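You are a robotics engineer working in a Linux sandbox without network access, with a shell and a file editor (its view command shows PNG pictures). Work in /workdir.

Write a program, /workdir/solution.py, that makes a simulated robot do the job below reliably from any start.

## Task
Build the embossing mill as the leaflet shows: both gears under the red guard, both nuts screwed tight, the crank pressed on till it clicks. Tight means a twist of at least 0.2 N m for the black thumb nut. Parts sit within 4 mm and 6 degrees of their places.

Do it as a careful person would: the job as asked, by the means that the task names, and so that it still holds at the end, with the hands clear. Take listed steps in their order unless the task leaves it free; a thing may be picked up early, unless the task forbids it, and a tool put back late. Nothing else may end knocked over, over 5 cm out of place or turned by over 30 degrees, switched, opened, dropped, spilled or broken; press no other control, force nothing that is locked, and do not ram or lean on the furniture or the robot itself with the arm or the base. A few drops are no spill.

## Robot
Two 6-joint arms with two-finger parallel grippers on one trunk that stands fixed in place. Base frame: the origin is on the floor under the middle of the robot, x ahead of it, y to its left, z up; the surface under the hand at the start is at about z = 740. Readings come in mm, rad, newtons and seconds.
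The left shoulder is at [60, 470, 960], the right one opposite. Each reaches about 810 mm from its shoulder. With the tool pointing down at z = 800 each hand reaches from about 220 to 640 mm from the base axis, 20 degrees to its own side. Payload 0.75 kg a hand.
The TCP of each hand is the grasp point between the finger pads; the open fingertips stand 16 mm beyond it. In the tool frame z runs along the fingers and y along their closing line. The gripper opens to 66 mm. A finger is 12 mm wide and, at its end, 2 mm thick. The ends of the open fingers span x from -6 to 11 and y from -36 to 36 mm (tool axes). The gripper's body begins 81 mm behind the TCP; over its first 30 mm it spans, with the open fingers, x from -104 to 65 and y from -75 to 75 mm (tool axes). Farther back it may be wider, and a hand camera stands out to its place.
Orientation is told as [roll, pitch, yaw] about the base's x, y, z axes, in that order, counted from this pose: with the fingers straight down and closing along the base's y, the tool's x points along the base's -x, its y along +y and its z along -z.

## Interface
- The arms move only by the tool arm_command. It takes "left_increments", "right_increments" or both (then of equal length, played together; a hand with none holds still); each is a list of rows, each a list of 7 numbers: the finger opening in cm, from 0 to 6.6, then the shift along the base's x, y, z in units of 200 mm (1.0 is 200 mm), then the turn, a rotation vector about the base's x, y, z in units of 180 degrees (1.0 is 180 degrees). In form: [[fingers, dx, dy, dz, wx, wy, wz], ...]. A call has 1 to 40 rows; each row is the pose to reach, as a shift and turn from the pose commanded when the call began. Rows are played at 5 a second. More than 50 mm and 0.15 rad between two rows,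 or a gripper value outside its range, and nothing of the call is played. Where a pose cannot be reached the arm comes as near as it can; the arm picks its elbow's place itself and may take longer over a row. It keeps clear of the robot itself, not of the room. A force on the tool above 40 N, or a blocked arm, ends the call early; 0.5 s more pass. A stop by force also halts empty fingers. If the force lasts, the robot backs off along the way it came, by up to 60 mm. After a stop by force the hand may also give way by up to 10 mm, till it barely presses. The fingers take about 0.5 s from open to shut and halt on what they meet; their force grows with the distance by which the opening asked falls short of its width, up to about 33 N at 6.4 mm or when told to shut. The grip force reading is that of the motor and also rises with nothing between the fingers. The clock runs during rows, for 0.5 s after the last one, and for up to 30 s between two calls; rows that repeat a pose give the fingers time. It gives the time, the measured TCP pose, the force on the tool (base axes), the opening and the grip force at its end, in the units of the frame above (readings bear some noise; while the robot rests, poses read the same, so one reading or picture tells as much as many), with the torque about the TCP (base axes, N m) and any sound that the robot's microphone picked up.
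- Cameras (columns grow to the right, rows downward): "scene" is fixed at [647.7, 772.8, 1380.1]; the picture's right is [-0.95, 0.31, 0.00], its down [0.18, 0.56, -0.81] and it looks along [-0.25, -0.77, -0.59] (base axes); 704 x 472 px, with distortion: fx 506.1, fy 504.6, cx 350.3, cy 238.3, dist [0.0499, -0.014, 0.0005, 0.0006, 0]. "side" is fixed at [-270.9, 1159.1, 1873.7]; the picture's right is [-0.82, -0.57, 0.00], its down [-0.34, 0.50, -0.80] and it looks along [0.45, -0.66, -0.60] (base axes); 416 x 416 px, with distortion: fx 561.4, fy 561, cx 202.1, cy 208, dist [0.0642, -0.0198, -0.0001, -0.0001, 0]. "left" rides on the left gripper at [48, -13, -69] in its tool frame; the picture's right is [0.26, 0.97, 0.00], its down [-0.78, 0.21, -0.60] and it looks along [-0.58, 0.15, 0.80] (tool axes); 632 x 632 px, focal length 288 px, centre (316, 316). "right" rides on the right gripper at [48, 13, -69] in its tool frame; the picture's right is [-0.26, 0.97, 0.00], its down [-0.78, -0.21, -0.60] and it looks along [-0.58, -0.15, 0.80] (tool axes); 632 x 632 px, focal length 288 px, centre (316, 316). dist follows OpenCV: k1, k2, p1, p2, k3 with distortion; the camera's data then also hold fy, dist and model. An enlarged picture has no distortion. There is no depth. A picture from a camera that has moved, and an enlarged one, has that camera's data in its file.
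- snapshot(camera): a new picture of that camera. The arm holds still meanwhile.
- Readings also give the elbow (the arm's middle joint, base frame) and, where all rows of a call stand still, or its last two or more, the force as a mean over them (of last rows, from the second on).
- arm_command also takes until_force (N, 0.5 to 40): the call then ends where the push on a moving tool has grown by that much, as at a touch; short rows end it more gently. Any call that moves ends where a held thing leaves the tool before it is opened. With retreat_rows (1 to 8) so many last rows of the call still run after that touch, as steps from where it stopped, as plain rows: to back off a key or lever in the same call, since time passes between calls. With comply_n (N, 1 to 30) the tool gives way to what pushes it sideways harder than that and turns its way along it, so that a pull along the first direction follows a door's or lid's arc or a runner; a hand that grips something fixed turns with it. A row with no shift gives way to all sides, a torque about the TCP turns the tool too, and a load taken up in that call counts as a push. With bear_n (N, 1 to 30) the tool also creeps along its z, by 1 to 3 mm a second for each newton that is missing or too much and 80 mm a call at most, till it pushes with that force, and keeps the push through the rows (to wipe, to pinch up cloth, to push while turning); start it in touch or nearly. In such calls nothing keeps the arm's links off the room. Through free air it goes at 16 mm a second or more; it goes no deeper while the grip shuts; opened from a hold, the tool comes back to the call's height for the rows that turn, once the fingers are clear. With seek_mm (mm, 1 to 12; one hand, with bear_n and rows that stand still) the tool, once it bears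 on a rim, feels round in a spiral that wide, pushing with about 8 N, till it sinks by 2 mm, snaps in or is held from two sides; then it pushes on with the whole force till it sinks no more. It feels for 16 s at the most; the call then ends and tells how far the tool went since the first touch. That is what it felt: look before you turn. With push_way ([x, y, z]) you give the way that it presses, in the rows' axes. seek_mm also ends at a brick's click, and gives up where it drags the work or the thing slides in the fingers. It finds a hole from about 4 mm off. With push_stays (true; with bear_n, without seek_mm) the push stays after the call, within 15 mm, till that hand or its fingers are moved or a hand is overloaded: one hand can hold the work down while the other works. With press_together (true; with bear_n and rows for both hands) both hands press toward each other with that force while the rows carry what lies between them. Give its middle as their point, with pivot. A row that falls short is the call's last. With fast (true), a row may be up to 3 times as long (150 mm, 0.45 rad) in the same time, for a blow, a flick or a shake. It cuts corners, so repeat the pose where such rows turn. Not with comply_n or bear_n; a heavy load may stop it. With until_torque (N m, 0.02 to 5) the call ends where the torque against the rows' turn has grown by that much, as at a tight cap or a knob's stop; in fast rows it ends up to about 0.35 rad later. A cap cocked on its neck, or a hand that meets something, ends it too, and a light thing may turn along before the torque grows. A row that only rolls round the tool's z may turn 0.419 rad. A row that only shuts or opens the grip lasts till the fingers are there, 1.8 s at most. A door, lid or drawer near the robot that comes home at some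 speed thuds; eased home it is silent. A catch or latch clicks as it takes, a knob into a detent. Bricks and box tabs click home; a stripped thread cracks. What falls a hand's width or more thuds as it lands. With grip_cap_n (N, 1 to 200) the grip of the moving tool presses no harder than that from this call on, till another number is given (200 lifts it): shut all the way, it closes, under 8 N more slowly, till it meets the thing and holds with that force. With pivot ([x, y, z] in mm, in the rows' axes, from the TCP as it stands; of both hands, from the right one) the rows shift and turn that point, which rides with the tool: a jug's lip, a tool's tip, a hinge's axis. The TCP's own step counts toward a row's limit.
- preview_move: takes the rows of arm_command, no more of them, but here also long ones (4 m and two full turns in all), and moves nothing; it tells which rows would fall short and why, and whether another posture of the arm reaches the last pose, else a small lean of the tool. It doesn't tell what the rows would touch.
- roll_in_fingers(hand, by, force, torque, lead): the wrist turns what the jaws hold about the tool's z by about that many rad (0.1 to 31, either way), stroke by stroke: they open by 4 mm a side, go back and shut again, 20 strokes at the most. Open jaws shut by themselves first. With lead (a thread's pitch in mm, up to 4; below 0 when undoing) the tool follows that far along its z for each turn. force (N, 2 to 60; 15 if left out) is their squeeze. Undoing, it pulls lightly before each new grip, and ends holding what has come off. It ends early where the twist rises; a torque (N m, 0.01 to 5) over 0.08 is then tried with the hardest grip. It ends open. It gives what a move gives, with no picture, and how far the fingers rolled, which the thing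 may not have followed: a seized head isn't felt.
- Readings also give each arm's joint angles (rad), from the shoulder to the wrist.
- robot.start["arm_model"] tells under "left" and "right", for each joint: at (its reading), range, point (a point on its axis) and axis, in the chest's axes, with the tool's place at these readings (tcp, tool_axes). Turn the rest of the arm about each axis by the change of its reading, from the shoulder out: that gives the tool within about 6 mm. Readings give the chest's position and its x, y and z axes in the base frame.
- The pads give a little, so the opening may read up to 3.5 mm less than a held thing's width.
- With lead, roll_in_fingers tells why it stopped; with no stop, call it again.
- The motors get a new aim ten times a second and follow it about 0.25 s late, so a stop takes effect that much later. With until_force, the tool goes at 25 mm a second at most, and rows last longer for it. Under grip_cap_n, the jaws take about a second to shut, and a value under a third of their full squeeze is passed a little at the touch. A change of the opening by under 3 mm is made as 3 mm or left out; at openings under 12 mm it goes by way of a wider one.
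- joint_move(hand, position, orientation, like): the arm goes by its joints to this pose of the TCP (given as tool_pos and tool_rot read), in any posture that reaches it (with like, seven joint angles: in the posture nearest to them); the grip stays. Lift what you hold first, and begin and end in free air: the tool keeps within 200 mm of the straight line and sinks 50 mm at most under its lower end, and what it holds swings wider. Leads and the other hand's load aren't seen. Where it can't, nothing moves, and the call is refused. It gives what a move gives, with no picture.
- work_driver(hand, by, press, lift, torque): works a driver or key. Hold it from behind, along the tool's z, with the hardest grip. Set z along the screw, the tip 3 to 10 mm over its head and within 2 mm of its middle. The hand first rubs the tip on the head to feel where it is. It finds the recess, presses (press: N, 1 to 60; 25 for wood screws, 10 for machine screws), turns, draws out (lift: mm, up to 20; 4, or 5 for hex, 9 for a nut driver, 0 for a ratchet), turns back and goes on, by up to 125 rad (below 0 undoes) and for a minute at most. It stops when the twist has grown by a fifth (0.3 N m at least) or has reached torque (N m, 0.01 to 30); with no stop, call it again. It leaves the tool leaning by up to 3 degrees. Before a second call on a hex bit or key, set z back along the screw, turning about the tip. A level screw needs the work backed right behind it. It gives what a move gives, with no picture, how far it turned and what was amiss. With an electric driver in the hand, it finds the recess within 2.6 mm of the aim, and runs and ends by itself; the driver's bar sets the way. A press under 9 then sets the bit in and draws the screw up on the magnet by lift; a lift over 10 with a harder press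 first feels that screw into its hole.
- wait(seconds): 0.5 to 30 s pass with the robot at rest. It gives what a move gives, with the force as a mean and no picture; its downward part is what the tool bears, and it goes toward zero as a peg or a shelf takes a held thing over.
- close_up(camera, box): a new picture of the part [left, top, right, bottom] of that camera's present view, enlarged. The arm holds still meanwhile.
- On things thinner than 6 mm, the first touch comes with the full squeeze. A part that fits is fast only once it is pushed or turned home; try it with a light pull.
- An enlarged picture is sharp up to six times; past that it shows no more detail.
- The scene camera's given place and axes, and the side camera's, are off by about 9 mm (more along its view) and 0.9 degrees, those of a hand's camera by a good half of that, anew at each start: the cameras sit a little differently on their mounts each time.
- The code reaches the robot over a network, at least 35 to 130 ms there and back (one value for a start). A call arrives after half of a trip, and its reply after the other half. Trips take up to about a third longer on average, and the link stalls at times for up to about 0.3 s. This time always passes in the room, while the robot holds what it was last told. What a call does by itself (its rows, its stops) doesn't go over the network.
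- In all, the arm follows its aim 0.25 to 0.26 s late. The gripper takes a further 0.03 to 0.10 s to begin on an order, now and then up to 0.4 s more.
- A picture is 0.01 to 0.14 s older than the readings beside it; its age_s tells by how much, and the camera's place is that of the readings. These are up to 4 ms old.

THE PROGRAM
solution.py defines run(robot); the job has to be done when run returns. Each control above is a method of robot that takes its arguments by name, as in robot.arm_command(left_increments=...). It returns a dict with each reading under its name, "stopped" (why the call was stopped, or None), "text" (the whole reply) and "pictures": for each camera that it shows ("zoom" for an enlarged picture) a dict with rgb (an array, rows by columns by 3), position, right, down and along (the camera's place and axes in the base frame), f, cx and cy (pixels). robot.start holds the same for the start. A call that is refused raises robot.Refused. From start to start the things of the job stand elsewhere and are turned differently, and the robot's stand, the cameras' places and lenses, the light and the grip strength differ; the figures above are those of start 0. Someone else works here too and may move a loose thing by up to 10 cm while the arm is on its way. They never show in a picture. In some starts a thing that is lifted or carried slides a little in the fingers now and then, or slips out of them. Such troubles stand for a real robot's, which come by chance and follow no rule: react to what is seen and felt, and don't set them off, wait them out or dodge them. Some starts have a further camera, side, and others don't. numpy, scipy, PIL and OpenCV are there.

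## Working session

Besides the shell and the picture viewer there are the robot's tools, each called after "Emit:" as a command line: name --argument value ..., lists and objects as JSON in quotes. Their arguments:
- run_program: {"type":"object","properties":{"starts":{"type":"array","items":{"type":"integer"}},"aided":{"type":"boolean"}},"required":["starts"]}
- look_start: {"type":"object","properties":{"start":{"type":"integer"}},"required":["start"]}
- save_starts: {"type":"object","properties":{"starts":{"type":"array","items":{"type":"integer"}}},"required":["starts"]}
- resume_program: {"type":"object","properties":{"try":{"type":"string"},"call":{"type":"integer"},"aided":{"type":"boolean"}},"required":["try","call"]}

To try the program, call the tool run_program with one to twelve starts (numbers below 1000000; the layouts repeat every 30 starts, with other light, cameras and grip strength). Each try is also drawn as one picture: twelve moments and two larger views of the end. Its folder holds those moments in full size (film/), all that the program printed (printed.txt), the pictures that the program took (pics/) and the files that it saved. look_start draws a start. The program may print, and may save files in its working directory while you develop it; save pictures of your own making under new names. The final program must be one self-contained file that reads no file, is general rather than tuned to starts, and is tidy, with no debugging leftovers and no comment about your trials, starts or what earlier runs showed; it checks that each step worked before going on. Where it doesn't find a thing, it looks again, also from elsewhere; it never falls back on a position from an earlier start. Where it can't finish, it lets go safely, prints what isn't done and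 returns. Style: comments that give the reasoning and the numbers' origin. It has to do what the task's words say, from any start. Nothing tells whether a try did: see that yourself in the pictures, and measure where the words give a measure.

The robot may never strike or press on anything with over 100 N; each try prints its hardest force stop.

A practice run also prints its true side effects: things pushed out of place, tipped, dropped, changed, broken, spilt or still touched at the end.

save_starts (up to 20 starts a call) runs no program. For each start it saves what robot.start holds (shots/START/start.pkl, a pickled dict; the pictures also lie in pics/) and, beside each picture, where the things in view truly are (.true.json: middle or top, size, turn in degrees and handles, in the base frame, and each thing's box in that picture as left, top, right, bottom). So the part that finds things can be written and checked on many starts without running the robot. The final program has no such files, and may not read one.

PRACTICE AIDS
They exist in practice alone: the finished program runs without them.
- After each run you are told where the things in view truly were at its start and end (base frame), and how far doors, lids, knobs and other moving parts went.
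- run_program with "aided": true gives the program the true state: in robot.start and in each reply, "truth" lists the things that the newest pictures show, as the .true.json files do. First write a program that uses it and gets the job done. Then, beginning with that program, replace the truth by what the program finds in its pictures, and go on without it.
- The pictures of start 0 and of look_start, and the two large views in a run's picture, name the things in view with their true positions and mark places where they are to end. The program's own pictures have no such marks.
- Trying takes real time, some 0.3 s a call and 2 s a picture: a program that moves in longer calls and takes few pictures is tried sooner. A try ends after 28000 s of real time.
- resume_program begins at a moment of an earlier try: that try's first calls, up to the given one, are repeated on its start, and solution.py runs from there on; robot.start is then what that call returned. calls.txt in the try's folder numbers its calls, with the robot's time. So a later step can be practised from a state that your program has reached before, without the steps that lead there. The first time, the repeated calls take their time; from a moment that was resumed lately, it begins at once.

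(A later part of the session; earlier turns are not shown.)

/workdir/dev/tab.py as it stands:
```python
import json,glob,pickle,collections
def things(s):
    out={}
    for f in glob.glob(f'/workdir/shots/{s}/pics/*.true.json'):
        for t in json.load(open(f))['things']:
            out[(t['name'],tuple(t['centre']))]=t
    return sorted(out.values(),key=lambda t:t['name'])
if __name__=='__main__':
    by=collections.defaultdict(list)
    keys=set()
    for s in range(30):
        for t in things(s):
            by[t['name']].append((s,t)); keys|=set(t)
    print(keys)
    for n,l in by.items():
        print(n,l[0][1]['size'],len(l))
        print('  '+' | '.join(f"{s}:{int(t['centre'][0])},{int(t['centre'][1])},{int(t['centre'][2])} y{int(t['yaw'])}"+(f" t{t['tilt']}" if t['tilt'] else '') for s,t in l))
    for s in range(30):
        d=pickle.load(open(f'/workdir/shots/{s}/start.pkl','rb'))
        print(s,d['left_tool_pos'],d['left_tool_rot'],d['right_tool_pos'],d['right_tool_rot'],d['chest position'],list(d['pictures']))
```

```bash
cd /workdir; cat src/k_survey.py src/l_hands.py
```

```text
# ----------------------------------------------------------------------------------------
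# Finding the parts. Each patch of a fitting colour is enlarged and searched for the part's
# edges, and each pose found is tried on the pictures from the other lookouts.
# ----------------------------------------------------------------------------------------

# In the order of search: what may hide others, or is unmistakable, comes first.
COLOURS = {'guard': 'red', 'plate': 'green', 'brass': 'gold', 'white': 'light', 'table': 'grey', 'spacer': 'dark',
           'nut': 'dark', 'bronze': 'gold', 'steel': 'grey', 'crank': 'grey'}


class Spot:
    """A patch in a top view, the kinds that it may be, and an enlarged picture of it."""

    def __init__(self, top, patch, kinds, view):
        self.top, self.patch, self.kinds, self.view = top, patch, kinds, view


class Finding(Thing):
    def __init__(self, kind, T, cov):
        super().__init__(kind.shape, T, kind, cov)
        self.evidence, self.scores = 0.0, []

    def sure(self):
        return sum(score > self.kind.clear + 0.08 for score in self.scores) >= 2


class Survey:
    def __init__(self, known, wanted):
        """`wanted` gives for each name how many such parts are missing from `known`."""
        self.known, self.wanted = list(known), wanted
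        self.tops, self.spots, self.findings = [], [], []

    def add(self, view):
        """Takes a whole picture in, and enlarges what is new in it."""
        top = TopView(view)
        self.tops.append(top)
        solid = [thing for thing in self.known + self.result(sure=True) if thing.kind]
        explained, leaflet = morph(top.cover(solid), cv2.MORPH_DILATE, 10), morph(top.leaflet(), cv2.MORPH_DILATE, 10)
        for colour in dict.fromkeys(COLOURS.values()):
            for patch in patches(top.masks[colour] & ~explained, 110):
                points = GROUND_POINTS[patch]
                length = max(cv2.minAreaRect(points[:, :2].astype(np.float32))[1])
                kinds = [KINDS[name] for name in COLOURS if COLOURS[name] == colour and self.wanted.get(name)
                         and 0.65 < length / KINDS[name].shape.radius < 4.5]
                if kinds and leaflet[patch].mean() < 0.8:
                    margin = max(kind.shape.radius for kind in kinds) * 1.4 + 15 - length / 2
                    self.spots.append(Spot(top, patch, kinds, close_view(view.arm, points[::5], max(margin, 20))))

    def test(self, finding, first):
        """Refines a pose by each lookout's best picture of it, and sums up what speaks for it."""
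        solid = self.known + [other for other in self.findings if other.sure() and not overlap(finding, other)]
        for top in sorted(self.tops, key=lambda top: top is not first.top):
            def shown(view):
                inside = view.holds(view.project(apply(inv(view.camera()), finding.corners()))).mean()
                return inside * (1 + 1e-5 * view.f)

            view = max((spot.view for spot in self.spots if spot.top is top), key=shown, default=None)
            cells = top.cover([finding]) & top.seen
            if view is None or shown(view) < 0.6 or cells.sum() < 20:
                continue
            # From one lookout to the next, the arm's calibration is off by about 1.5 mm.
            fit = refine(finding.shape, finding.T, finding.cov + spread(1.5, 0.5), view.camera(), view,
                         screens(view, finding, solid), reach_mm=3.0)
            colour = top.masks[COLOURS[finding.kind.name]][cells].mean()
            if fit.score > GOOD_FIT and colour > 0.2 and fit.count * finding.shape.step > 3 * finding.shape.radius:
                finding.T, finding.cov = fit.T, fit.cov
                finding.evidence += evidence(finding.shape, fit) * (1 - top.bare[cells].mean()) ** 2
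                finding.scores.append(fit.score)

    def identify(self):
        for name in COLOURS:
            kind = KINDS[name]
            for spot in sorted((spot for spot in self.spots if kind in spot.kinds), key=lambda spot: -spot.patch.sum()):
                sure = self.result(sure=True)
                if sum(other.kind is kind for other in sure) >= self.wanted[name] + (kind.shape.radius < 30):
                    break
                if morph(spot.top.cover(sure), cv2.MORPH_DILATE, 8)[spot.patch].mean() > 0.55:
                    continue
                points = GROUND_POINTS[spot.patch]
                at = points.mean(0) - 4 * UP
                blockers = screens(spot.view, Thing(kind.shape, pose(at - kind.shape.middle)), self.known + sure)
                reach = max(8 + 0.5 * kind.shape.radius, np.ptp(points, axis=0).max() / 2 - kind.shape.radius / 2)
                for odds, T, cov in find(kind, spot.view, at, reach, blockers):
                    finding = Finding(kind, T, cov)
                    self.test(finding, spot)
                    finding.evidence *= odds
                    if max(finding.scores, default=0) > kind.clear:
                        self.findings.append(finding)
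                spot.view.forget()

    def result(self, sure=False):
        """The best findings, no two in one place and no more of a kind than are missing."""
        chosen = []
        for finding in sorted(self.findings, key=lambda finding: -finding.evidence):
            if (sum(other.kind is finding.kind for other in chosen) < self.wanted[finding.kind.name]
                    and not any(overlap(finding, other) for other in chosen + self.known if other.kind)):
                chosen.append(finding)
        return [finding for finding in chosen if finding.sure() or not sure]

    def fixtures(self, things):
        """Boxes round the mats and the wooden holder, and a ramp for the leaflet."""
        def vote(colour):
            return sum(1.0 * (top.masks[colour] & ~top.cover(things) & ~top.leaflet()) for top in self.tops)

        mat, wood = vote('mat'), vote('wood')
        boxes = [slab(patch, MAT_Z) for patch in patches(morph(mat > wood, cv2.MORPH_OPEN, 14), 9000)]
        inside = morph(ground_mask(thing.corners() for thing in boxes), cv2.MORPH_ERODE, 10)
        holders = patches(morph(inside & (wood > mat), cv2.MORPH_OPEN, 14), 1500)
        return boxes + [slab(patch, HOLDER_Z) for patch in holders]


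def overlap(a, b):
    """Whether two things would take up the same room."""
    small, large = sorted((a, b), key=lambda thing: thing.shape.radius)
    if norm(a.centre() - b.centre()) > a.shape.radius + b.shape.radius:
        return False
    return (large.shape.distance(apply(inv(large.T) @ small.T, small.shape.skin)) < 1.5).mean() > 0.2
# ----------------------------------------------------------------------------------------
# Getting about, looking, picking up and putting down.
# ----------------------------------------------------------------------------------------

class Setback(Exception):
    """A step did not work out; the job looks again and plans anew."""


def backed(T, mm):
    return shifted(T, -mm * T[:3, 2])


class Hands:
    def __init__(self, robot):
        self.robot = robot
        self.arms = [Arm(robot, 'left'), Arm(robot, 'right')]
        self.calibration = Calibration(self.arms)
        self.base = Thing(SHAPES['base'], self.calibration.base(), KINDS['base'])
        self.things = []
        self.busy = None            # the arm that is not parked

    def others(self, thing):
        return [other for other in self.things if other is not thing]

    def parking(self, arm):
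        """High over its own side, out of the other arm's way."""
        return pose((330, -400 * arm.sign, 1080), DOWN)

    def park(self):
        if self.busy:
            arm, self.busy = self.busy, None
            arm.swing(route(arm, arm.inverse(self.parking(arm)), self.things), fast=True)

    def travel(self, arm, T):
        if self.busy is not arm:
            self.park()
            arm.jump(arm.inverse(self.parking(arm)))    # a stop of either hand resets both commands
        self.busy = arm
        goal = arm.solve(T)
        if np.isnan(goal).any():
            raise Setback('out of reach')
        stopped = arm.swing(route(arm, goal, self.things), fast=not arm.held)
        note('travel', change(arm.tool(), T)[:3], (arm.q - goal) * 1000, stopped or '')
        if stopped:
            raise Setback(stopped)

    # --- looking ---

    def viewpoints(self, point, distance, arms, avoid=None):
        """(arm, tool pose) for looking at a point, best first; not along the way `avoid`."""
        options = []
        for arm in arms:
            heading = np.arctan2(*(point - arm.shoulder)[1::-1])
            for tilt, side, roll, far in itertools.product((0, 0.25, 0.5, 0.75), (-0.8, 0, 0.8), (-1.5, 0, 1.5), (1, 1.3, 1.7)):
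                R = rot_z(heading + side) @ rot_y(-tilt) @ rot_z(roll) @ DOWN
                # Seen nearly along the tool's axis, a thing shows clear of the fingers.
                way = R @ unit((-0.1, 0, 1))
                T = pose(point - way * distance * far - R @ arm.mount[:3, 3], R)
                cost = 3 * (far - 1) + 3 * abs(np.arccos(-way[2]) - 0.5) + 0.3 * abs(roll) + 0.5 * (arm is not self.busy)
                options.append((cost + (0 if avoid is None else 30 * max(way @ avoid - 0.85, 0)), arm, T))
        costs = [cost + 0.5 * strain(arm, T[None])[0] for cost, arm, T in options]
        for k in np.argsort(costs)[:np.isfinite(costs).sum()]:
            _, arm, T = options[k]
            eye = apply(T, arm.mount[:3, 3])
            sight = np.linspace(eye, point + 45 * unit(eye - point), 30)
            if hand_clearance(T, FULL_GAP, self.things) > 15 and clearance(sight, np.zeros(30), self.things) > 6:
                yield arm, T

    def in_the_way(self, view, thing):
        if view.arm.held:
            view.arm.held.T = view.arm.tool(view.q) @ view.arm.hold
        return screens(view, thing, self.things)

    def see_base(self, arm):
        view = close_view(arm, self.base.corners(), 20)
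        fit = self.calibration.fit_base(view, self.in_the_way(view, self.base))
        note('base', round(fit.score, 2), fit.count, show=(view, self.base.shape, fit.T))
        if fit.score < GOOD_FIT:
            return False
        surprise = self.calibration.learn(view, fit)
        note('   surprise', surprise, self.calibration.place * (1, 1, 1 / DEG))
        self.base.T = self.calibration.base()
        for thing in self.things:
            if thing.fitted is not None:
                thing.T = self.base.T @ thing.fitted
        return True

    def see(self, arm, thing, slide):
        """Looks at a thing that should be about where it was. Gives how far off it is, or None."""
        view = close_view(arm, thing.corners(), slide + 8)
        cov = thing.cov + spread(0.4 * slide, 0.5 * slide)
        fit = refine(thing.shape, thing.T, cov, view.camera(), view, self.in_the_way(view, thing), slide)
        score, T, cov = fit.score, fit.T, fit.cov
        note('see', thing.kind.name, round(score, 2), change(thing.T, T)[:3], change(thing.T, T)[3:] / DEG, T[:3, 3],
             show=(view, thing.shape, inv(view.camera()) @ T))
        if score < GOOD_FIT:
            return None
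        moved = np.linalg.norm(apply(T, thing.shape.corners) - thing.corners(), axis=1).max()
        thing.T, thing.cov = T, cov
        return moved

    def see_held(self, arm, view=None, slide=3.0):
        """Measures how the part sits in the fingers."""
        thing = arm.held
        view = view or close_view(arm, apply(arm.tool() @ arm.hold, thing.shape.corners), 8)
        # Between the fingers it can slide and swing, but hardly go sideways.
        pinch = carry(arm.hold[:3, 3] - (TIP_X, 0, TIP_Z - 2))
        cov = pinch @ spread((2, 0.4, 2), (1.5, 5, 1.5)) @ pinch.T
        fit = refine(thing.shape, arm.hold, cov, arm.mount, view, self.in_the_way(view, thing), slide)
        score, hold = fit.score, fit.T
        note('held', round(score, 2), change(arm.hold, hold)[:3], change(arm.hold, hold)[3:] / DEG, arm.gap,
             show=(view, thing.shape, inv(arm.mount) @ hold))
        if score >= GOOD_FIT:
            arm.hold = hold
        return score >= GOOD_FIT

    # --- gripping ---

    def approach(self, arm, thing, g):
        """Brings the open hand to a little before the grip."""
        T, others = thing.T @ thing.kind.grips[g], self.others(thing)
        arm.opening = best_opening(T, thing.kind.widths[g], others)[1]
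        for back in (75, 50, BACK_OFF):
            start = backed(T, back)
            if np.isfinite(strain(arm, start[None])[0]) and all(
                    hand_clearance(backed(T, b), arm.opening, others) > 3 for b in range(back, 30, -15)):
                break
        self.travel(arm, start)

    def close_on(self, arm, thing, g):
        width = thing.kind.widths[g]
        arm.settle(thing.T @ thing.kind.grips[g], 2.5)
        arm.grip(0)
        note('gap', arm.gap, width)
        if not width - 4.5 < arm.gap < width + 3.5:
            arm.grip(min(width + 12, FULL_GAP))
            self.withdraw(arm)
            raise Setback('the fingers did not close on it')

    def pick(self, arm, thing, g):
        G = thing.kind.grips[g]
        self.approach(arm, thing, g)
        moved = self.see(arm, thing, 8)
        if moved is None or moved > 15:
            raise Setback('it is not where it was')
        arm.follow(arm.line(backed(thing.T @ G, 16)))
        moved = self.see(arm, thing, 3)
        if moved is None or moved > 5:
            self.withdraw(arm)
            raise Setback('it is not where it was')
        self.close_on(arm, thing, g)
        # Shutting centres the part and squares it to the fingers; the rest of the miss stays.
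        miss = change(inv(G), inv(arm.tool()) @ thing.T)
        arm.held, arm.hold = thing, nudge(inv(G), miss * (1, 0, 1, 0, 1, 0))
        arm.follow(arm.line(shifted(arm.tool(), UP * 40)))
        if not self.see_held(arm):
            raise Setback('it is not in the fingers')

    def withdraw(self, arm, mm=45.0):
        """Draws the open hand back along its fingers, or as much of that as it can."""
        for way in (backed(arm.tool(), mm), shifted(arm.tool(), UP * mm)):
            path = arm.line(way)
            if not np.isnan(path).any():
                return arm.follow(path, hold=0)
        return arm.swing([raised(arm.q, mm / 500)])

    def let_go(self, arm, spare=7.0):
        thing = arm.held
        thing.T, thing.cov = arm.tool() @ arm.hold, spread(2, 4)
        arm.held = None
        arm.grip(min(arm.gap + spare, FULL_GAP))

    def put_down(self, arm, place):
        thing = arm.held
        self.travel(arm, shifted(place, UP * 35) @ inv(arm.hold))
        if not self.see_held(arm):
            raise Setback('it is not in the fingers')
        arm.follow(arm.line(shifted(place, UP * 8) @ inv(arm.hold)), hold=0)
        arm.follow(arm.line(shifted(place, -UP * 1.5) @ inv(arm.hold), 3.0))
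        self.let_go(arm, 10)
        self.withdraw(arm)
        if self.see(arm, thing, 5) is None:
            raise Setback('it did not stay as it was put')

    # --- sliding the base ---

    def pull(self, pin, step, count):
        """Makes one pull, or as much of it as a hand can follow. False if none can begin it."""
        kind, others = self.base.kind, self.others(self.base)
        near = np.flatnonzero(abs(apply_each(kind.grips, (TIP_X, 0, TIP_Z))[:, 0] - pin[0]) < 5)
        pins = apply_each(kind.grips[near], (TIP_X, 0, TIP_Z))[:, :2]
        places = [np.tile(self.calibration.place, (len(near), 1))]
        for _ in range(count):
            places.append(dragged(places[-1], pins, step))
        tools = np.array([[self.calibration.base(p) for p in row] for row in places]) @ kind.grips[near]
        options = []
        for arm in self.arms:
            costs = strain(arm, tools)
            costs[0] += strain(arm, lifted(tools[0], -50 * tools[0, :, :3, 2]))
            costs[1:][abs(np.diff(arm.solve(tools)[..., 5], axis=0)) > 1] = np.inf
            costs = np.maximum.accumulate(costs)
            for k, n in enumerate(np.isfinite(costs).sum(0) - 1):
                if n >= min(count, 3):
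                    options.append((costs[n, k] + kind.costs[near[k]] + 0.4 * (count - n), arm, k, n))
        for _, arm, k, n in sorted(options, key=lambda option: option[0]):
            if min(hand_clearance(T, 60, others) for T in tools[:n + 1:2, k]) > 4:
                break
        else:
            return False
        g = near[k]
        note('pull', arm.name, pin, step, count, n, kind.widths[g], np.arccos(-tools[0, k, 2, 2]) / DEG)
        arm.opening = min(kind.widths[g] + 16, FULL_GAP)
        start = next(T for T in (backed(tools[0, k], mm) for mm in (85, 70, 50)) if np.isfinite(strain(arm, T[None])[0]))
        self.travel(arm, start)
        if not self.see_base(arm):
            raise Setback('the base is not where it was')
        arm.follow(arm.line(backed(self.base.T @ kind.grips[g], 10)), hold=0)
        self.close_on(arm, self.base, g)
        for first in range(0, n, 5):
            places = [self.calibration.place]
            for _ in range(min(5, n - first)):
                places.append(dragged(places[-1], pins[k], step))
            path = arm.solve(np.array([self.calibration.base(p) for p in places[1:]]) @ kind.grips[g])
            if np.isnan(path).any() or abs(path[:, 5] - arm.q[5]).max() > 1:
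                break
            arm.resistance = np.r_[-DRAG_N * unit(step), 0]
            stopped = arm.follow(path, hold=1)
            T = arm.tool() @ inv(kind.grips[g])
            note('  pulled', change(arm.tool(), arm.tool(path[-1]))[:3], arm.force, arm.gap, places[-1] * (1, 1, 1 / DEG), stopped or '')
            self.calibration.place = np.r_[T[:2, 3], places[-1][2] + wrap(np.arctan2(T[1, 0], T[0, 0]) - places[-1][2])]
            self.calibration.loosen(4, 4)
            self.base.T = self.calibration.base()
            if not self.see_base(arm) or stopped or arm.gap < kind.widths[g] - 4:
                break
        arm.resistance = np.zeros(3)
        arm.follow([arm.q], hold=0)
        arm.grip(min(kind.widths[g] + 16, FULL_GAP))
        self.withdraw(arm, 80)
        self.calibration.loosen(2, 2)
        if not self.see_base(arm):
            raise Setback('the base is not where it was')
        return True
```

```bash
cd /workdir; cat src/m_fitting.py dev/x_common.py dev/x_asm1.py dev/x_crank.py dev/x_survey.py
```

```text
# ----------------------------------------------------------------------------------------
# Fitting a held part. One picture shows both the part and the mill, so their relative pose is
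# known to about 0.2 mm. The arm itself lands within 1 to 2 mm; what is left of that is taken
# up by the parts' chamfers or by feeling round.
# ----------------------------------------------------------------------------------------

class Fitting:
    """Heights count from the seat, against the way in which the part goes in."""

    def __init__(self, hands, arm, seat, goal):
        self.hands, self.arm, self.seat, self.goal = hands, arm, seat, goal
        self.thing = arm.held
        hands.travel(arm, hands.base.T @ shifted(goal, seat.outset) @ inv(arm.hold))
        if not hands.see_held(arm):
            raise Setback('it is not in the fingers')
        if not hands.see_base(arm):
            raise Setback('the base is not where it was')
        self.mill = hands.base.T        # as this hand's readings have it just here
        self.part = shifted(goal, seat.outset)
        self.height = seat.rise + 25

    def tool(self, part):
        return self.mill @ part @ inv(self.arm.hold)

    def move(self, parts):
        """Takes the part through these poses in the mill."""
        return self.arm.follow(self.arm.solve(np.array([self.tool(part) for part in parts])))

    def go(self, *heights):
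        return self.move([shifted(self.goal, self.seat.way * h) for h in heights])

    def measure(self, tag=''):
        """Sees where the part is in the mill. Gives its height."""
        hands, arm, seat, B = self.hands, self.arm, self.seat, self.hands.base.T
        shape = self.thing.shape
        front = shape.corners[shape.corners @ seat.way < shape.low @ seat.way + 20]
        entry = apply(B @ shifted(self.goal, seat.way * seat.rise), front)
        view = close_view(arm, np.vstack([entry, apply(arm.tool() @ arm.hold, shape.corners)]), 18)
        if not (hands.see_held(arm, view, 0) or hands.see_held(arm, view)):
            raise Setback('it is not in the fingers')
        lever = carry(B[:3, 3] - entry.mean(0))
        fit = refine(hands.base.shape, B, lever @ spread(1.2, 0.25) @ lever.T, view.camera(), view,
                     hands.in_the_way(view, hands.base))
        score, mill = fit.score, fit.T
        note('local', score, apply(mill @ inv(B), entry.mean(0)) - entry.mean(0), show=(view, hands.base.shape, inv(view.camera()) @ mill))
        self.mill = mill if score > GOOD_FIT else B
        self.part = inv(self.mill) @ arm.tool() @ arm.hold
        off = change(self.goal, self.part)
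        self.height = off[:3] @ seat.way
        self.aside = off[:3] - self.height * seat.way
        note('  ' + tag, self.aside, 'over entry', self.height - seat.rise, 'left', self.height, off[3:] / DEG, arm.force)
        return self.height

    def press(self, newtons, seek_mm=None):
        """Pushes along the way in; with `seek_mm` it also feels round for the opening."""
        arm = self.arm
        rows = [[arm.opening / 10, 0, 0, 0, 0, 0, 0]] * (2 if seek_mm else 15)
        options = {'seek_mm': seek_mm} if seek_mm else {}
        t, T = Counted.clock, arm.tool()
        reply = arm.read(arm.robot.arm_command(**{arm.name + '_increments': rows}, bear_n=newtons,
                                               push_way=list(-self.hands.base.T[:3, :3] @ self.seat.way), **options))
        note('  FEEL', newtons, seek_mm, 'took', Counted.clock - t, change(T, arm.tool())[:3], change(T, arm.tool())[3:] / DEG, arm.force, arm.gap, said(reply))
        arm.rest()
        return reply

    def hover(self, play):
        """Steps anew, from just outside the rim, till the part is lined up within `play`."""
        rim = self.seat.rise
        for tries in range(8):
            first = np.clip(self.height + 1.5, rim + 5, rim + 15)
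            self.go(first, *np.linspace(first, rim + 3.5, 4))
            aimed = self.arm.solve(self.tool(shifted(self.goal, self.seat.way * (rim + 3.5))))
            if self.measure('HOVER') > rim + 0.5:
                self.arm.retrim(aimed)
            if abs(self.aside).max() < play * (1 + tries / 6) and self.height > rim + 0.5:
                return

    def enter(self, depth, play):
        """Gets the part `depth` past the rim at which it first can touch."""
        rim = self.seat.rise
        for tries in range(6):
            self.hover(play)
            self.go(*np.arange(self.height - 1.5, rim - depth - 3, -1.5))
            if self.measure('DOWN') < rim - depth:
                return
            if tries % 2 and self.seat.kind.name != 'nut':
                self.press(4, 2)
                if self.measure('FELT') < rim - depth:
                    return
        self.go(rim + 25)
        raise Setback('it does not go in')

    def tip_in(self):
        """The sockets have sharp rims and only 0.3 mm of play. So the part is leaned till one
        corner of its foot hangs 4 mm lower than the next, that corner is dipped in and drawn into
        the socket's own, and the part is stood up as it sinks. This forgives 2.5 mm each way."""
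        arm, seat, hands = self.arm, self.seat, self.hands
        foot = np.r_[seat.foot, 0]

        def leaned(side, share, inward, height):
            corner = seat.T[:3, 3] + foot * (seat.outward + side)
            # Beyond 13 degrees the foot would be wider than the socket.
            turn = sum(np.cross(UP, way) * min(2 / abs(foot @ way), 13 * DEG) * part
                       for way, part in ((seat.outward, share), (side, share ** 2)))
            at = corner + UP * (seat.rise + height) - inward * (seat.outward + side)
            return pose(at, rot_exp(turn)) @ pose(-corner) @ self.goal

        def cost(side):
            T = self.tool(leaned(side, 1, 0, 0))
            return strain(arm, T[None])[0] + crowding(hand_clearance(T, arm.gap, hands.others(self.thing)))

        side = min((np.cross(UP, seat.outward) * s for s in (1, -1)), key=cost)
        note('side', side, cost(side), cost(-side))
        for _ in range(5):
            start, end = self.part, leaned(side, 1, 2.5, 10)
            self.move([nudge(start, change(start, end) * t + np.r_[UP * 20 * t * (1 - t), 0, 0, 0]) for t in np.arange(1, 7) / 6]
                      + [leaned(side, 1, 2.5, h) for h in (7, 5)])
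            self.measure('LEANED')
            note('     corner', change(leaned(side, 1, 2.5, 5), self.part)[:3])
            self.move([leaned(side, *step) for step in (
                (1, 2.5, 3), (1, 2.5, 1), (1, 2.5, -1), (1, 2.5, -2.5), (1, 0.5, -3), (1, -1.5, -3.5), (1, -3.5, -4),
                (1, -3.5, -5), (0.8, -3.5, -5.5), (0.6, -3, -6.5), (0.45, -2, -7.5), (0.3, -1, -8))])
            if self.measure('TIPPED') < seat.rise - 3:
                self.move([leaned(side, *step) for step in ((0.2, 0, -9), (0.1, 0, -11), (0, 0, -12), (0, 0, -13.5))])
                self.measure('STOOD')
                return
        self.go(seat.rise + 25)
        raise Setback('it does not go in')

    def lower(self, height):
        """Slides it on, a little farther than `height`, since the arm is soft."""
        self.go(*np.linspace(self.height, height - 2, int(abs(self.height - height) / 6) + 3)[1:])
        return self.measure('LOWERED') < height + 1.5
import os,pickle,sys,time,json
sys.path.insert(0,'/workdir/dev')
from tab import things as true_things
np.set_printoptions(suppress=True,linewidth=200,precision=1,floatmode='fixed')
START=int(os.getcwd().split('start')[-1].split('_')[0]); LOG=open('log.txt','w'); os.makedirs('fit',exist_ok=True)
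SEEN=set()
class Counted:
    calls=0; clock=0
    def __init__(s,robot): s.r=robot; s.start=robot.start; s.Refused=robot.Refused
    def __getattr__(s,k):
        f=getattr(s.r,k)
        def g(**kw):
            Counted.calls+=1; r=f(**kw); Counted.clock=r.get('clock',Counted.clock)
            if k not in('snapshot','close_up'):
                t=said(r)
                if t not in SEEN or r.get('stopped'): note('    SAID',k,t[:400]); SEEN.add(t)
            return r
        return g
NSHOW=[0]
def note(*a,show=None):
    tag=''
    if show and show[2] is not None:
        view,shape,T=show; img=np.ascontiguousarray(view.rgb[:,:,::-1]); _,_,uv,n=outline(shape,T,view,view.fingers())
        for p,b in zip(uv,n):
            t=np.array([b[1],-b[0]])*2; cv2.line(img,tuple(np.round((p-t)*16).astype(int)),tuple(np.round((p+t)*16).astype(int)),(0,255,0),1,cv2.LINE_AA,4)
        NSHOW[0]+=1; tag=f'#{NSHOW[0]}'; cv2.imwrite(f'fit/{NSHOW[0]:03d}.jpg',img)
    print(f'{Counted.calls}',*[round(float(x),2) if isinstance(x,(float,np.floating)) else x for x in a],tag,file=LOG,flush=True)
def said(r): return ' | '.join(l for l in r['text'].split('\n') if not l.startswith(('left_','right_','chest','clock','left j','right j'))).strip()
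NAMES={'mill base':'base','bronze bearing':'bronze','black spacer bearing':'spacer','white top bearing':'white','plain steel roller':'steel','engraved brass roller':'brass','top plate':'plate','feed table':'table','gear guard':'guard','black thumb nut':'nut','crank':'crank'}
def truth_pose(t):
    k=NAMES[t['name']]; S=SHAPES[k]; y=t['yaw']*DEG; R=rot_z(y)
    if k in('steel','brass'): R=rot_z(y+np.pi/2)
    if k=='crank': R=rot_z(y-np.pi/2)@rot_x(np.pi/2)
    return k,pose(np.array(t['centre'])-R@S.middle,R)
class Saver(pickle.Pickler):
    def persistent_id(s,o):
        if isinstance(o,Counted): return 'robot'
        if isinstance(o,Kind): return 'kind '+o.name
        if isinstance(o,Shape):
            for k,v in SHAPES.items():
                if v is o: return 'shape '+k
        if isinstance(o,type) and o.__name__ in globals() and globals()[o.__name__] is o: return 'class '+o.__name__
def checkpoint(job,name):
    Saver(open(f'ck_{Counted.calls}.pkl','wb')).dump(job); note('CHECKPOINT',name,Counted.clock,round(time.process_time()))
def restore(robot,path):
    class L(pickle.Unpickler):
        def persistent_load(s,p): return robot if p=='robot' else {'kind':KINDS,'shape':SHAPES,'class':globals()}[p.split()[0]][p.split()[1]]
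    Counted.calls=int(path.split('ck_')[1][:-4]); return L(open(path,'rb')).load()
def resumed(robot):
    """the checkpoint whose time matches this resumed start, if any"""
    if 'arm_model' in robot.start and robot.start.get('clock',1)==0: return None
    job=restore(robot,json.load(open('/workdir/dev/resume.json'))[str(START)])
    robot.start=pickle.load(open(f'/workdir/shots/{START%30}/start.pkl','rb')); return job
def view_pose(a,p,dist,tilt,roll=0,side=0):
    d=p-a.shoulder; h=np.arctan2(d[1],d[0])+side
    R=rot_z(h)@rot_y(-tilt)@rot_z(roll)@DOWN
    v=R@unit([-.15,0,1]); cam=p-v*dist
    return pose(cam-R@a.mount[:3,3],R)
def look_poses(job,a,p,cands):
    for c in cands:
        T=view_pose(a,p,*c)
        if strain(a,T[None])[0]<3 and hand_clearance(T,66,job.things)>15 and T[2,3]>850: yield T
def setup(job):
    for a in job.arms:
        note('mount',find_mount(a,View(a,job.robot.start['pictures'][a.name]))); a.jump(a.inverse(job.parking(a)))
    for t in true_things(START%30):
        k,T=truth_pose(t)
        if k=='base':
            c=job.calibration; c.place=np.r_[T[:2,3],t['yaw']*DEG]; c.cov[22:,22:]=np.diag([100,100,.01]); job.base.T=c.base(); job.things.append(job.base)
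        else: job.things.append(Thing(SHAPES[k],T,KINDS[k],spread(4,4)))
    for a in job.arms:
        for T in list(look_poses(job,a,job.base.centre(),[(330,.5,0,0),(280,.6,1.2,.4),(280,.6,-1.2,-.4),(330,.8,0,0),(330,.9,.5,0)]))[:3]:
            job.travel(a,T); job.see_base(a)
MATS=[Thing(Shape([box((380,700),(60,440),(0,8))]),pose((0,0,740))),Thing(Shape([box((380,700),(-480,-160),(0,8))]),pose((0,0,740)))]
FLOG=open('follow.txt','w'); _follow=Arm.follow
def follow_logged(s,path,**kw):
    q0=s.q; r=_follow(s,path,**kw); print(json.dumps(dict(c=Counted.calls,t=Counted.clock,arm=s.name,q0=list(q0),goal=list(path[-1]),prev=list(path[-2] if len(path)>1 else q0),n=len(path),way=list(s.way),q=list(s.q),trim=list(s.trim),w=s.held.kind.weight if s.held else 0,res=norm(s.resistance),kw=str(kw),stop=r)),file=FLOG,flush=True); return r
Arm.follow=follow_logged
def refind(job,t):
    a,T=next(job.viewpoints(t.centre(),190,job.arms)); job.travel(a,T)
    v=close_view(a,t.centre()[None],t.shape.radius+25); sc,T,cov=find(t.kind,v,t.centre(),15,job.in_the_way(v,t))
    note('find',t.kind.name,sc,apply(T,t.shape.middle)-t.centre(),T[2,:3],show=(v,t.shape,inv(v.camera())@T)); t.T,t.cov=T,cov
def drag(job):
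    place=Thing(job.base.shape,job.calibration.base(WORKPLACE)); g=Ground([place])
    for t in job.others(job.base):
        if g.room(t.corners()[:,:2]).min()<45:
            refind(job,t); st=plan(job.arms,t,None,job.base.T,job.things,[place]+MATS); job.pick(st.arm,t,st.grip); job.put_down(st.arm,st.goal)
    for k in range(8):
        if misplacement(job.calibration.place)<45: break
        for left,pin,step,count in plan_pulls(job.calibration.place,job.arms,Ground(job.others(job.base))):
            if job.pull(pin,step,count): break
exec(open('/workdir/dev/x_common.py').read())
def screw(job,arm,nut,goal,left):
    def tq(): return np.array(arm.reply[arm.name+'_wrist_torque'])*100
    def at(left,roll):
        T=arm.tool(); R=rot_z(np.arctan2(T[1,1],T[0,1])-np.pi/2)@DOWN
        c=np.r_[nut.T[:2,3],apply(job.base.T@goal,UP*(left-1.5))[2]]; q=arm.solve(pose(c,R)@pose((-TIP_X,0,-TIP_Z)))
        R=R@rot_z(roll-q[5]*arm.sign); return arm.solve(pose(c,R)@pose((-TIP_X,0,-TIP_Z)))
    def about(c,a):
        T=arm.tool(); n=int(abs(a)/.38)+1; path=arm.solve(np.array([pose(c,rot_z(-a*(k+1)/n))@pose(-c)@T for k in range(n)]))
        path[:,5]=arm.q[5]+np.cumsum(wrap(np.diff(np.r_[arm.q[5],path[:,5]]))); return path
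    def height():
        nut.T=job.base.T@shifted(goal,UP*left); nut.cov=spread((.5,.5,2),1); job.see(arm,nut,2); return nut.T[2,3]-740-goal[2,3]
    nut.T=job.base.T@shifted(goal,UP*left); note('hold',arm.hold[:3,3]); arm.held=None; first=True
    for k in range(14):
        t=Counted.clock
        if not first:
            arm.opening=36; arm.follow([arm.q]*3+[at(left,-2.6)],hold=1,fast=True); left=max(height(),0); arm.grip(0,grip_cap_n=12)
        first=False; g=arm.gap; r0=arm.q[5]*arm.sign; o=apply(inv(arm.tool()),nut.T[:3,3])
        stop=arm.follow(about(nut.T[:3,3],2.6-r0),hold=0,fast=True,until_torque=.12); note('  STROKE',k,Counted.clock-t,left,arm.q[5]*arm.sign-r0,g,arm.gap,tq(),arm.force,o,apply(inv(arm.tool()),nut.T[:3,3]),stop or '')
        left=max(left-(arm.q[5]*arm.sign-r0)/6.28,0)
        if stop: arm.rest()
        if stop and left<1.5: break
    arm.opening=36; arm.follow([arm.q]*3+[at(left,-1)],hold=1,fast=True); left=height(); arm.grip(0,grip_cap_n=200); note('  T0',tq(),left)
    for k in range(14):
        q=arm.aim.copy(); q[5]+=.03*arm.sign; arm.play([q]*2); note('  T',k,arm.q[5]*arm.sign,(arm.q[5]-q[5])*1000,tq())
        if abs(tq()[2])>42: break
    arm.follow([arm.q],hold=0); arm.grip(36); note('  H',height())
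def fit(job,arm,seat,goal):
    thing=arm.held; name=thing.kind.name
    f=Fitting(job,arm,seat,goal); f.tip_in() if seat.foot else f.enter(1.5 if name=='nut' else 2.5,dict(nut=.7,guard=.45,table=.45,crank=.6).get(name,1.))
    if name=='nut': screw(job,arm,thing,goal,f.height)
    else:
        if name=='crank':
            for n in(6,10,14,18,23):
                r=f.press(n); job.calibration.loosen(.5,.3); job.see_base(arm); f.measure('PRESSED')
                if 'click' in r['text']: break
        else:
            if f.height>25 and name in('steel','brass'): f.lower(22)
            if f.height>seat.early+1.5: f.lower(seat.early)
        job.let_go(arm)
    job.withdraw(arm,30+seat.rise); thing.fitted=goal; thing.T=job.base.T@goal; seat.thing=thing; job.see_base(arm); job.see(arm,thing,3)
def run(robot):
    robot=Counted(robot); job=resumed(robot)
    if job:
        for a,b in zip(job.seats,leaflet()): a.outset,a.foot,a.outward=b.outset,b.foot,b.outward
    if not job:
        job=Hands(robot); job.seats=leaflet(); setup(job); checkpoint(job,'setup'); drag(job); checkpoint(job,'dragged')
    for seat in job.seats[-1:]+job.seats[9:10]:
        if seat.thing: continue
        for k in range(5):
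            arm=job.busy
            if arm and arm.held:
                fit(job,arm,seat,min((seat.T@pose(R=R) for R in seat.kind.turns),key=lambda G:strain(arm,(job.base.T@G@inv(arm.hold))[None])[0])); break
            ts=[t for t in job.things if t.kind is seat.kind and t.fitted is None]
            t=min(ts,key=lambda t:(lambda s:s.cost if s else 99)(plan(job.arms,t,seat,job.base.T,job.things,MATS)))
            if t.shape.radius<30: refind(job,t)
            st=plan(job.arms,t,seat,job.base.T,job.things,MATS); note('PLAN',seat.kind.name,st.cost,st.arm.name,st.final)
            job.pick(st.arm,t,st.grip)
            if st.final: checkpoint(job,'holding '+seat.kind.name); fit(job,st.arm,seat,st.goal); break
            job.put_down(st.arm,st.goal)
        checkpoint(job,'done '+seat.kind.name)
_run=run
def run(robot):
    try: _run(robot)
    except Exception:
        import traceback; note(traceback.format_exc()[-900:]); print('EXC')
exec(open('/workdir/dev/x_common.py').read())
def tr(job,arm,tag):
    r=job.robot.snapshot(camera='scene'); T=r.get('truth') or []
    T=T['things'] if isinstance(T,dict) else T
    note('   TRUTH',tag,[(t['name'].split()[-2:][0],t['centre'],t['yaw'],t['tilt']) for t in T if any(k in t['name'] for k in('crank','brass','base'))])
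def push_force(arm):
    tau=(arm.aim+arm.lag(arm.q,0)-arm.q)*STIFFNESS; J=arm.jacobian(arm.q)[:3]/1000
    return np.linalg.lstsq(J.T/np.array([1,6,4,.5,1.5,.3])[:,None],tau/np.array([1,6,4,.5,1.5,.3]),rcond=None)[0]
def run(robot):
    robot=Counted(robot); job=resumed(robot)
    for a,b in zip(job.seats,leaflet()): a.outset,a.foot,a.outward=b.outset,b.foot,b.outward
    for a in job.arms: a.rest()
    seat=job.seats[-1]; t=[t for t in job.things if t.kind is seat.kind][0]
    st=plan(job.arms,t,seat,job.base.T,job.things,MATS); arm=st.arm; tr(job,arm,'start')
    job.pick(arm,t,st.grip); f=Fitting(job,arm,seat,st.goal); f.enter(2.5,.6); f.lower(0); tr(job,arm,'lowered')
    job.let_go(arm); job.withdraw(arm,60); t.fitted=seat.T; t.T=job.base.T@seat.T; job.see_base(arm); tr(job,arm,'let go'); job.see(arm,t,4)
    checkpoint(job,'crank loose')
    L,R=job.arms; B=job.base.T; plate=[x for x in job.things if x.kind.name=='plate'][0]
    G=B@pose((-8,0,POST_TOP+1),rot_y(-20*DEG)@DOWN@rot_z(np.pi))@pose((-TIP_X,0,-TIP_Z))
    note('left',strain(L,G[None]),hand_clearance(G,62,job.things),G[:3,0],G[:3,2])
    L.opening=64; job.travel(L,backed(G,60)); job.see_base(L); B=job.base.T
    G=B@pose((-8,0,POST_TOP+1),rot_y(-20*DEG)@DOWN@rot_z(np.pi))@pose((-TIP_X,0,-TIP_Z))
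    L.settle(G,2.5); L.grip(0); note('left gap',L.gap); job.busy=None
    def P(d): return job.base.T@pose((84.6+d,0,SLOT_FLOOR+45),rot_y(45*DEG)@DOWN)@pose((-7.8,0,-TIP_Z))
    note('right',strain(R,P(0)[None]),hand_clearance(P(10),0,job.things),P(0)[:3,0],P(0)[:3,2])
    job.travel(R,shifted(P(25),UP*20)); job.see_base(R); job.see(R,t,4); R.grip(0,grip_cap_n=8); R.settle(P(8),1.5,3); checkpoint(job,'before push')
    way=-job.base.T[:3,0]
    for k,F in enumerate((0,5,10,15,20,25,30,35,40)):
        if F==15: L.resistance=way*12; L.follow([L.q],hold=1)
        R.resistance=-way*F; stop=R.follow([R.solve(P(-4))],hold=2); R.resistance=np.zeros(3)
        note('PUSH',F,apply(inv(job.base.T)@R.tool(),(7.8,0,TIP_Z)),'est',push_force(R),'read',R.force,'L',L.read(R.reply) and L.force,said(R.reply)); tr(job,R,F); close_view(R,t.centre()[None],50)
        if stop or 'click' in R.reply['text']: break
    R.rest(); R.follow(R.line(P(20))); L.resistance=np.zeros(3); L.rest(); L.grip(64); job.withdraw(L,60); job.see_base(L); R.grip(66); job.see_base(R); job.see(R,t,4); tr(job,R,'end')
_run=run
def run(robot):
    try: _run(robot)
    except Exception:
        import traceback; note(traceback.format_exc()[-900:]); print('EXC')
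exec(open('/workdir/dev/x_common.py').read())
LOOKOUTS=((300,140,1040,.5,1.6),(480,220,1100,.5,1.6),(480,380,1100,0,-1.2),(300,300,1100,0,-.4))
def lookout(arm,x,y,z,tilt,yaw):
    s=-arm.sign; h=np.arctan2(y-470,x-60)*s
    return pose((x,y*s,z),rot_z(h)@rot_y(-tilt)@rot_z(yaw*s-h)@DOWN)
def run(robot):
    robot=Counted(robot); job=Hands(robot); rec=[]; c=job.calibration
    for a in job.arms:
        note('mount',find_mount(a,View(a,robot.start['pictures'][a.name]))); a.jump(a.inverse(job.parking(a)))
    def keep(tag,v): rec.append(dict(tag=tag,arm=v.arm.name,q=v.q,gap=v.gap,f=v.f,centre=v.centre,png=cv2.imencode('.png',v.rgb)[1]))
    found=False; rng=np.random.default_rng(START)
    for a in job.arms:
        for k,L in enumerate(LOOKOUTS):
            job.travel(a,lookout(a,*L)); v=whole_view(a); keep(('wide',k),v)
            if not found:
                at=TopView(v).greenest(); note('green',at)
                if at is not None:
                    c.place=np.r_[at[:2],0]; c.cov[22:,22:]=np.diag([20**2,20**2,9]); job.base.T=c.base(); keep(('base',k),close_view(a,job.base.corners(),20))
                    t0=time.process_time(); found=job.see_base(a); note('cpu',time.process_time()-t0)
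                    if found: job.things.append(job.base)
            elif TopView(v).seen[tuple(((job.base.centre()[:2]-Ground.CORNER)/2).astype(int))]: job.see_base(a)
            tv=TopView(v)
            for i,t in enumerate(true_things(START%30)):
                p=np.array(t['centre']); p0=p+(p-tv.eye)*(p[2]-MAT_Z)/(tv.eye[2]-p[2])
                if 'base' not in t['name'] and (p[1]>-100)==(a.name=='left') and (k<2 or a.name=='left') and tv.seen[tuple(((p0[:2]-Ground.CORNER)/2).astype(int))]:
                    keep(('zoom',k,i),close_view(a,p[None]+rng.normal(0,3,3),max(t['size'])/2+22))
        views=job.viewpoints(job.base.centre(),280,[a]); a_,T=next(views); job.travel(a,T); job.see_base(a)
        a_,T=next(job.viewpoints(job.base.centre(),260,[a],avoid=unit(job.base.centre()-apply(T,a.mount[:3,3])))); job.travel(a,T); job.see_base(a)
    t=[t for t in true_things(START%30) if 'base' in t['name']][0]; note('BASE',c.place*(1,1,1/DEG),truth_pose(t)[1][:2,3],t['yaw'],Counted.clock)
    pickle.dump(dict(rec=rec,errors=[a.errors for a in job.arms],mounts=[a.mount for a in job.arms],place=c.place,start={k:v for k,v in robot.start.items()}),open('survey.pkl','wb'))
_run=run
def run(robot):
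    try: _run(robot)
    except Exception:
        import traceback; note(traceback.format_exc()[-900:]); print('EXC')
```

View /workdir/start0/pics/000_scene.png

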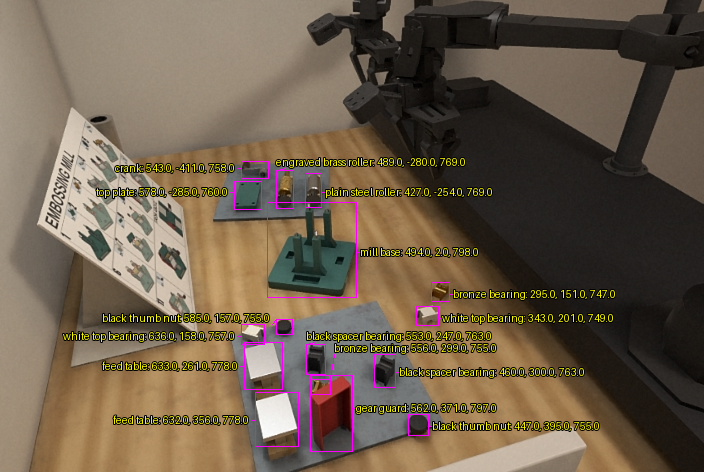

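```bash
cd /workdir; cat dev/sv.py dev/sv8.py dev/lib.py dev/build.py dev/ed.py dev/mont.py dev/tab.py; ls runs; df -h . | tail -1; du -sh runs
```

```text
from lib import *
NAMES={'mill base':'base','bronze bearing':'bronze','black spacer bearing':'spacer','white top bearing':'white','plain steel roller':'steel','engraved brass roller':'brass','top plate':'plate','feed table':'table','gear guard':'guard','black thumb nut':'nut','crank':'crank'}
def note(*a,**k): pass
import builtins; builtins.note=note
def load_survey(run):
    d=pickle.load(open(run+'/survey.pkl','rb'))
    class R: start=d['start']
    arms={n:Arm(R,n) for n in('left','right')}
    for a,e,m in zip(arms.values(),d['errors'],d['mounts']): a.errors,a.mount=e,m
    views=[]
    for r in d['rec']:
        v=View.__new__(View); Picture.__init__(v,cv2.imdecode(r['png'],1),r['f'],*(r['centre']+.5)); v.arm,v.gap,v.q,v.tag=arms[r['arm']],r['gap'],r['q'],r['tag']; views.append(v)
    return arms,views,d['place'],things(int(run.split('start')[-1])%30)
def surveys(): return sorted((os.path.dirname(f) for f in glob.glob('/workdir/runs/*/survey.pkl')),key=lambda r:int(r.split('start')[-1])%30)
from sv import *
from multiprocessing import Pool
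import sv,lib
WANT=dict(guard=1,plate=1,brass=1,white=2,table=2,spacer=2,nut=2,bronze=2,steel=1,crank=1)
def tilt(k,T):
    if k in('steel','brass','crank'): return 90
    a=np.arccos(T[2,2].clip(-1,1))/DEG; return min(a,180-a) if k=='spacer' else a
def job(r):
    arms,views,place,T=load_survey(r); b=[t for t in T if 'base' in t['name']][0]; t0=time.process_time()
    B=pose((*place[:2],740),rot_z(place[2])); off=np.r_[apply(B,SHAPES['base'].middle)[:2]-b['centre'][:2],0]
    S=Survey([Thing(SHAPES['base'],B,KINDS['base'])],WANT); cur=[None]; miss=[0]
    def fake(arm,points,margin):
        zs=[z for z in views if z.tag[0]=='zoom' and z.arm is arm and z.tag[1]==cur[0].tag[1]]; p=points.mean(0)
        d=[norm(z.project(apply(inv(z.camera()),p))-316) for z in zs]
        if not d or min(d)>250: miss[0]+=1; return cur[0]
        return zs[int(np.argmin(d))]
    lib.close_view=fake
    for v in views:
        if v.tag[0]=='wide' and (v.arm.name=='left' or v.tag[1]<2): cur[0]=v; S.add(v)
    S.identify(); F=S.result(); out=[]; left=list(F)
    for i,t in enumerate(T):
        k=NAMES[t['name']]
        if k=='base' or not any(z.tag[0]=='zoom' and z.tag[2]==i for z in views): continue
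        c=[f for f in left if f.kind.name==k and norm(f.centre()-t['centre']-off)<25]
        if not c: out.append(f'MISS {k} {t["centre"]}'); continue
        f=c[0]; left.remove(f); e=f.centre()-t['centre']-off; dt=tilt(k,f.T)-t['tilt']
        rival=max([g.evidence for g in S.findings if overlap(f,g) and (g.kind is not f.kind or f.kind.apart(f.T,g.T)>8)],default=0)/f.evidence
        if norm(e)>7 or abs(dt)>5 or not f.sure() or rival>.8 or (k in('steel','brass') and f.T[1,0]>0): out.append(f'{k} e{norm(e):.0f} dt{dt:.0f}/{t["tilt"]} {np.round(f.scores,2)} rival {rival:.2f}')
    fx=S.fixtures(S.known+F)
    return f'{r[-2:]} cpu {time.process_time()-t0:.0f} spots {len(S.spots)}/{miss[0]} '+'; '.join(out+[f'EXTRA {f.kind.name} {f.centre().round()} {np.round(f.scores,2)}' for f in left])+' | '+' '.join('%dx%d'%tuple(2*f.shape.high[:2]) for f in fx)
if __name__=='__main__':
    rs=[r for r in surveys() if r[5+9:] not in('028_start46','028_start47','028_start49','028_start43','028_start44') and (len(sys.argv)<2 or r.split('start')[-1] in sys.argv[1:])]
    with Pool(2) as P:
        for o in P.imap(job,rs): print(o,flush=True)
import os
os.environ['OPENBLAS_NUM_THREADS']='1'
import sys,json,pickle,glob,time
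sys.path.insert(0,'/workdir/dev')
import build; build.load(globals())
from mont import mont
from tab import things
np.set_printoptions(suppress=True,linewidth=200,precision=2)
def loadpic(f):
    j=json.load(open(f[:-4]+'.json')); p=Picture(cv2.imread(f)[:,:,::-1].copy(),j['f'],j['cx'],j['cy'])
    p.C=pose(j['position'],Rotation.from_matrix(np.c_[j['right'],j['down'],j['along']]).as_matrix()); p.name=f
    return p
def draw(p,items,up=1,img=None):
    img=cv2.resize(np.ascontiguousarray(p.rgb[:,:,::-1]),None,fx=up,fy=up) if img is None else img
    for it in items:
        shape,T=it[:2]; bl=it[2] if len(it)>2 else (); col=it[3] if len(it)>3 else (0,255,0)
        _,_,uv,n=outline(shape,T,p,bl)
        for a,b in zip((uv+.5)*up-.5,n):
            t=np.array([b[1],-b[0]])*1.5*up
            cv2.line(img,tuple(np.round((a-t)*16).astype(int)),tuple(np.round((a+t)*16).astype(int)),col,1,cv2.LINE_AA,4)
    return img
import glob,os,sys
def source(upto='z'):
    return '\n\n'.join(open(f).read() for f in sorted(glob.glob('/workdir/src/*.py')) if os.path.basename(f)[0]<=upto)
def load(g,upto='z'):
    for f in sorted(glob.glob('/workdir/src/*.py')):
        if os.path.basename(f)[0]<=upto: exec(compile(open(f).read(),f,'exec'),g)
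if __name__=='__main__':
    s=source()
    if len(sys.argv)>1: s+='\n\n'+open(sys.argv[1]).read()
    open('/workdir/solution.py','w').write(s); compile(s,'solution.py','exec')
def sub(f,a,b,n=1):
    f='/workdir/'+f; s=open(f).read(); assert s.count(a)>=1,(f,a); assert n==0 or s.count(a)==1,('many',f,a); open(f,'w').write(s.replace(a,b))
def between(f,a,b,new):
    """replace from the start of a up to the start of b (b None: end of file)"""
    f='/workdir/'+f; s=open(f).read(); assert s.count(a)==1,(f,a,s.count(a)); i=s.index(a); j=s.index(b,i+1) if b else len(s); open(f,'w').write(s[:i]+new+s[j:])
import cv2,numpy as np,sys,glob
def mont(ims,cols,size,out='/tmp/a.png',labels=None):
    o=[]
    for k,i in enumerate(ims):
        if isinstance(i,str): lab=i.split('/')[-1][:-4]; i=cv2.imread(i)
        else: lab=str(k)
        if labels: lab=labels[k]
        s=size/max(i.shape[:2]); i=cv2.resize(i,None,fx=s,fy=s,interpolation=cv2.INTER_AREA)
        i=cv2.copyMakeBorder(i,0,size-i.shape[0],0,size-i.shape[1],0); cv2.putText(i,lab,(3,15),0,.5,(0,255,255),1); o.append(i)
    while len(o)%cols: o.append(np.zeros_like(o[0]))
    cv2.imwrite(out,np.vstack([np.hstack(o[k:k+cols]) for k in range(0,len(o),cols)]))
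if __name__=='__main__': mont(sys.argv[3:],int(sys.argv[1]),int(sys.argv[2]))
import json,glob,pickle,collections
def things(s):
    out={}
    for f in glob.glob(f'/workdir/shots/{s}/pics/*.true.json'):
        for t in json.load(open(f))['things']:
            out[(t['name'],tuple(t['centre']))]=t
    return sorted(out.values(),key=lambda t:t['name'])
if __name__=='__main__':
    by=collections.defaultdict(list)
    keys=set()
    for s in range(30):
        for t in things(s):
            by[t['name']].append((s,t)); keys|=set(t)
    print(keys)
    for n,l in by.items():
        print(n,l[0][1]['size'],len(l))
        print('  '+' | '.join(f"{s}:{int(t['centre'][0])},{int(t['centre'][1])},{int(t['centre'][2])} y{int(t['yaw'])}"+(f" t{t['tilt']}" if t['tilt'] else '') for s,t in l))
    for s in range(30):
        d=pickle.load(open(f'/workdir/shots/{s}/start.pkl','rb'))
        print(s,d['left_tool_pos'],d['left_tool_rot'],d['right_tool_pos'],d['right_tool_rot'],d['chest position'],list(d['pictures']))
003_start0
004_start12
005_start0
006_start0
006_start1
006_start2
006_start4
007_start0
007_start11
007_start2
007_start20
007_start26
007_start8
008_start0
008_start11
008_start2
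008_start20
008_start26
008_start8
009_start8
010_start0
010_start17
010_start25
010_start8
011_start28
011_start8
012_start20
012_start38
012_start50
012_start8
013_start1
013_start15
013_start21
014_start1
014_start15
014_start21
015_start1
016_start1
017_start1
018_start1
019_start1
019_start2
019_start3
020_start1
021_start1
022_start1
023_start1
024_start1
025_start1
026_start1
027_start11
027_start2
027_start3
028_start34
028_start36
028_start37
028_start38
028_start39
028_start40
028_start42
028_start43
028_start44
028_start46
028_start47
028_start49
/dev/vda        252G  3.6G   78G   5% /
2.0G	runs
```

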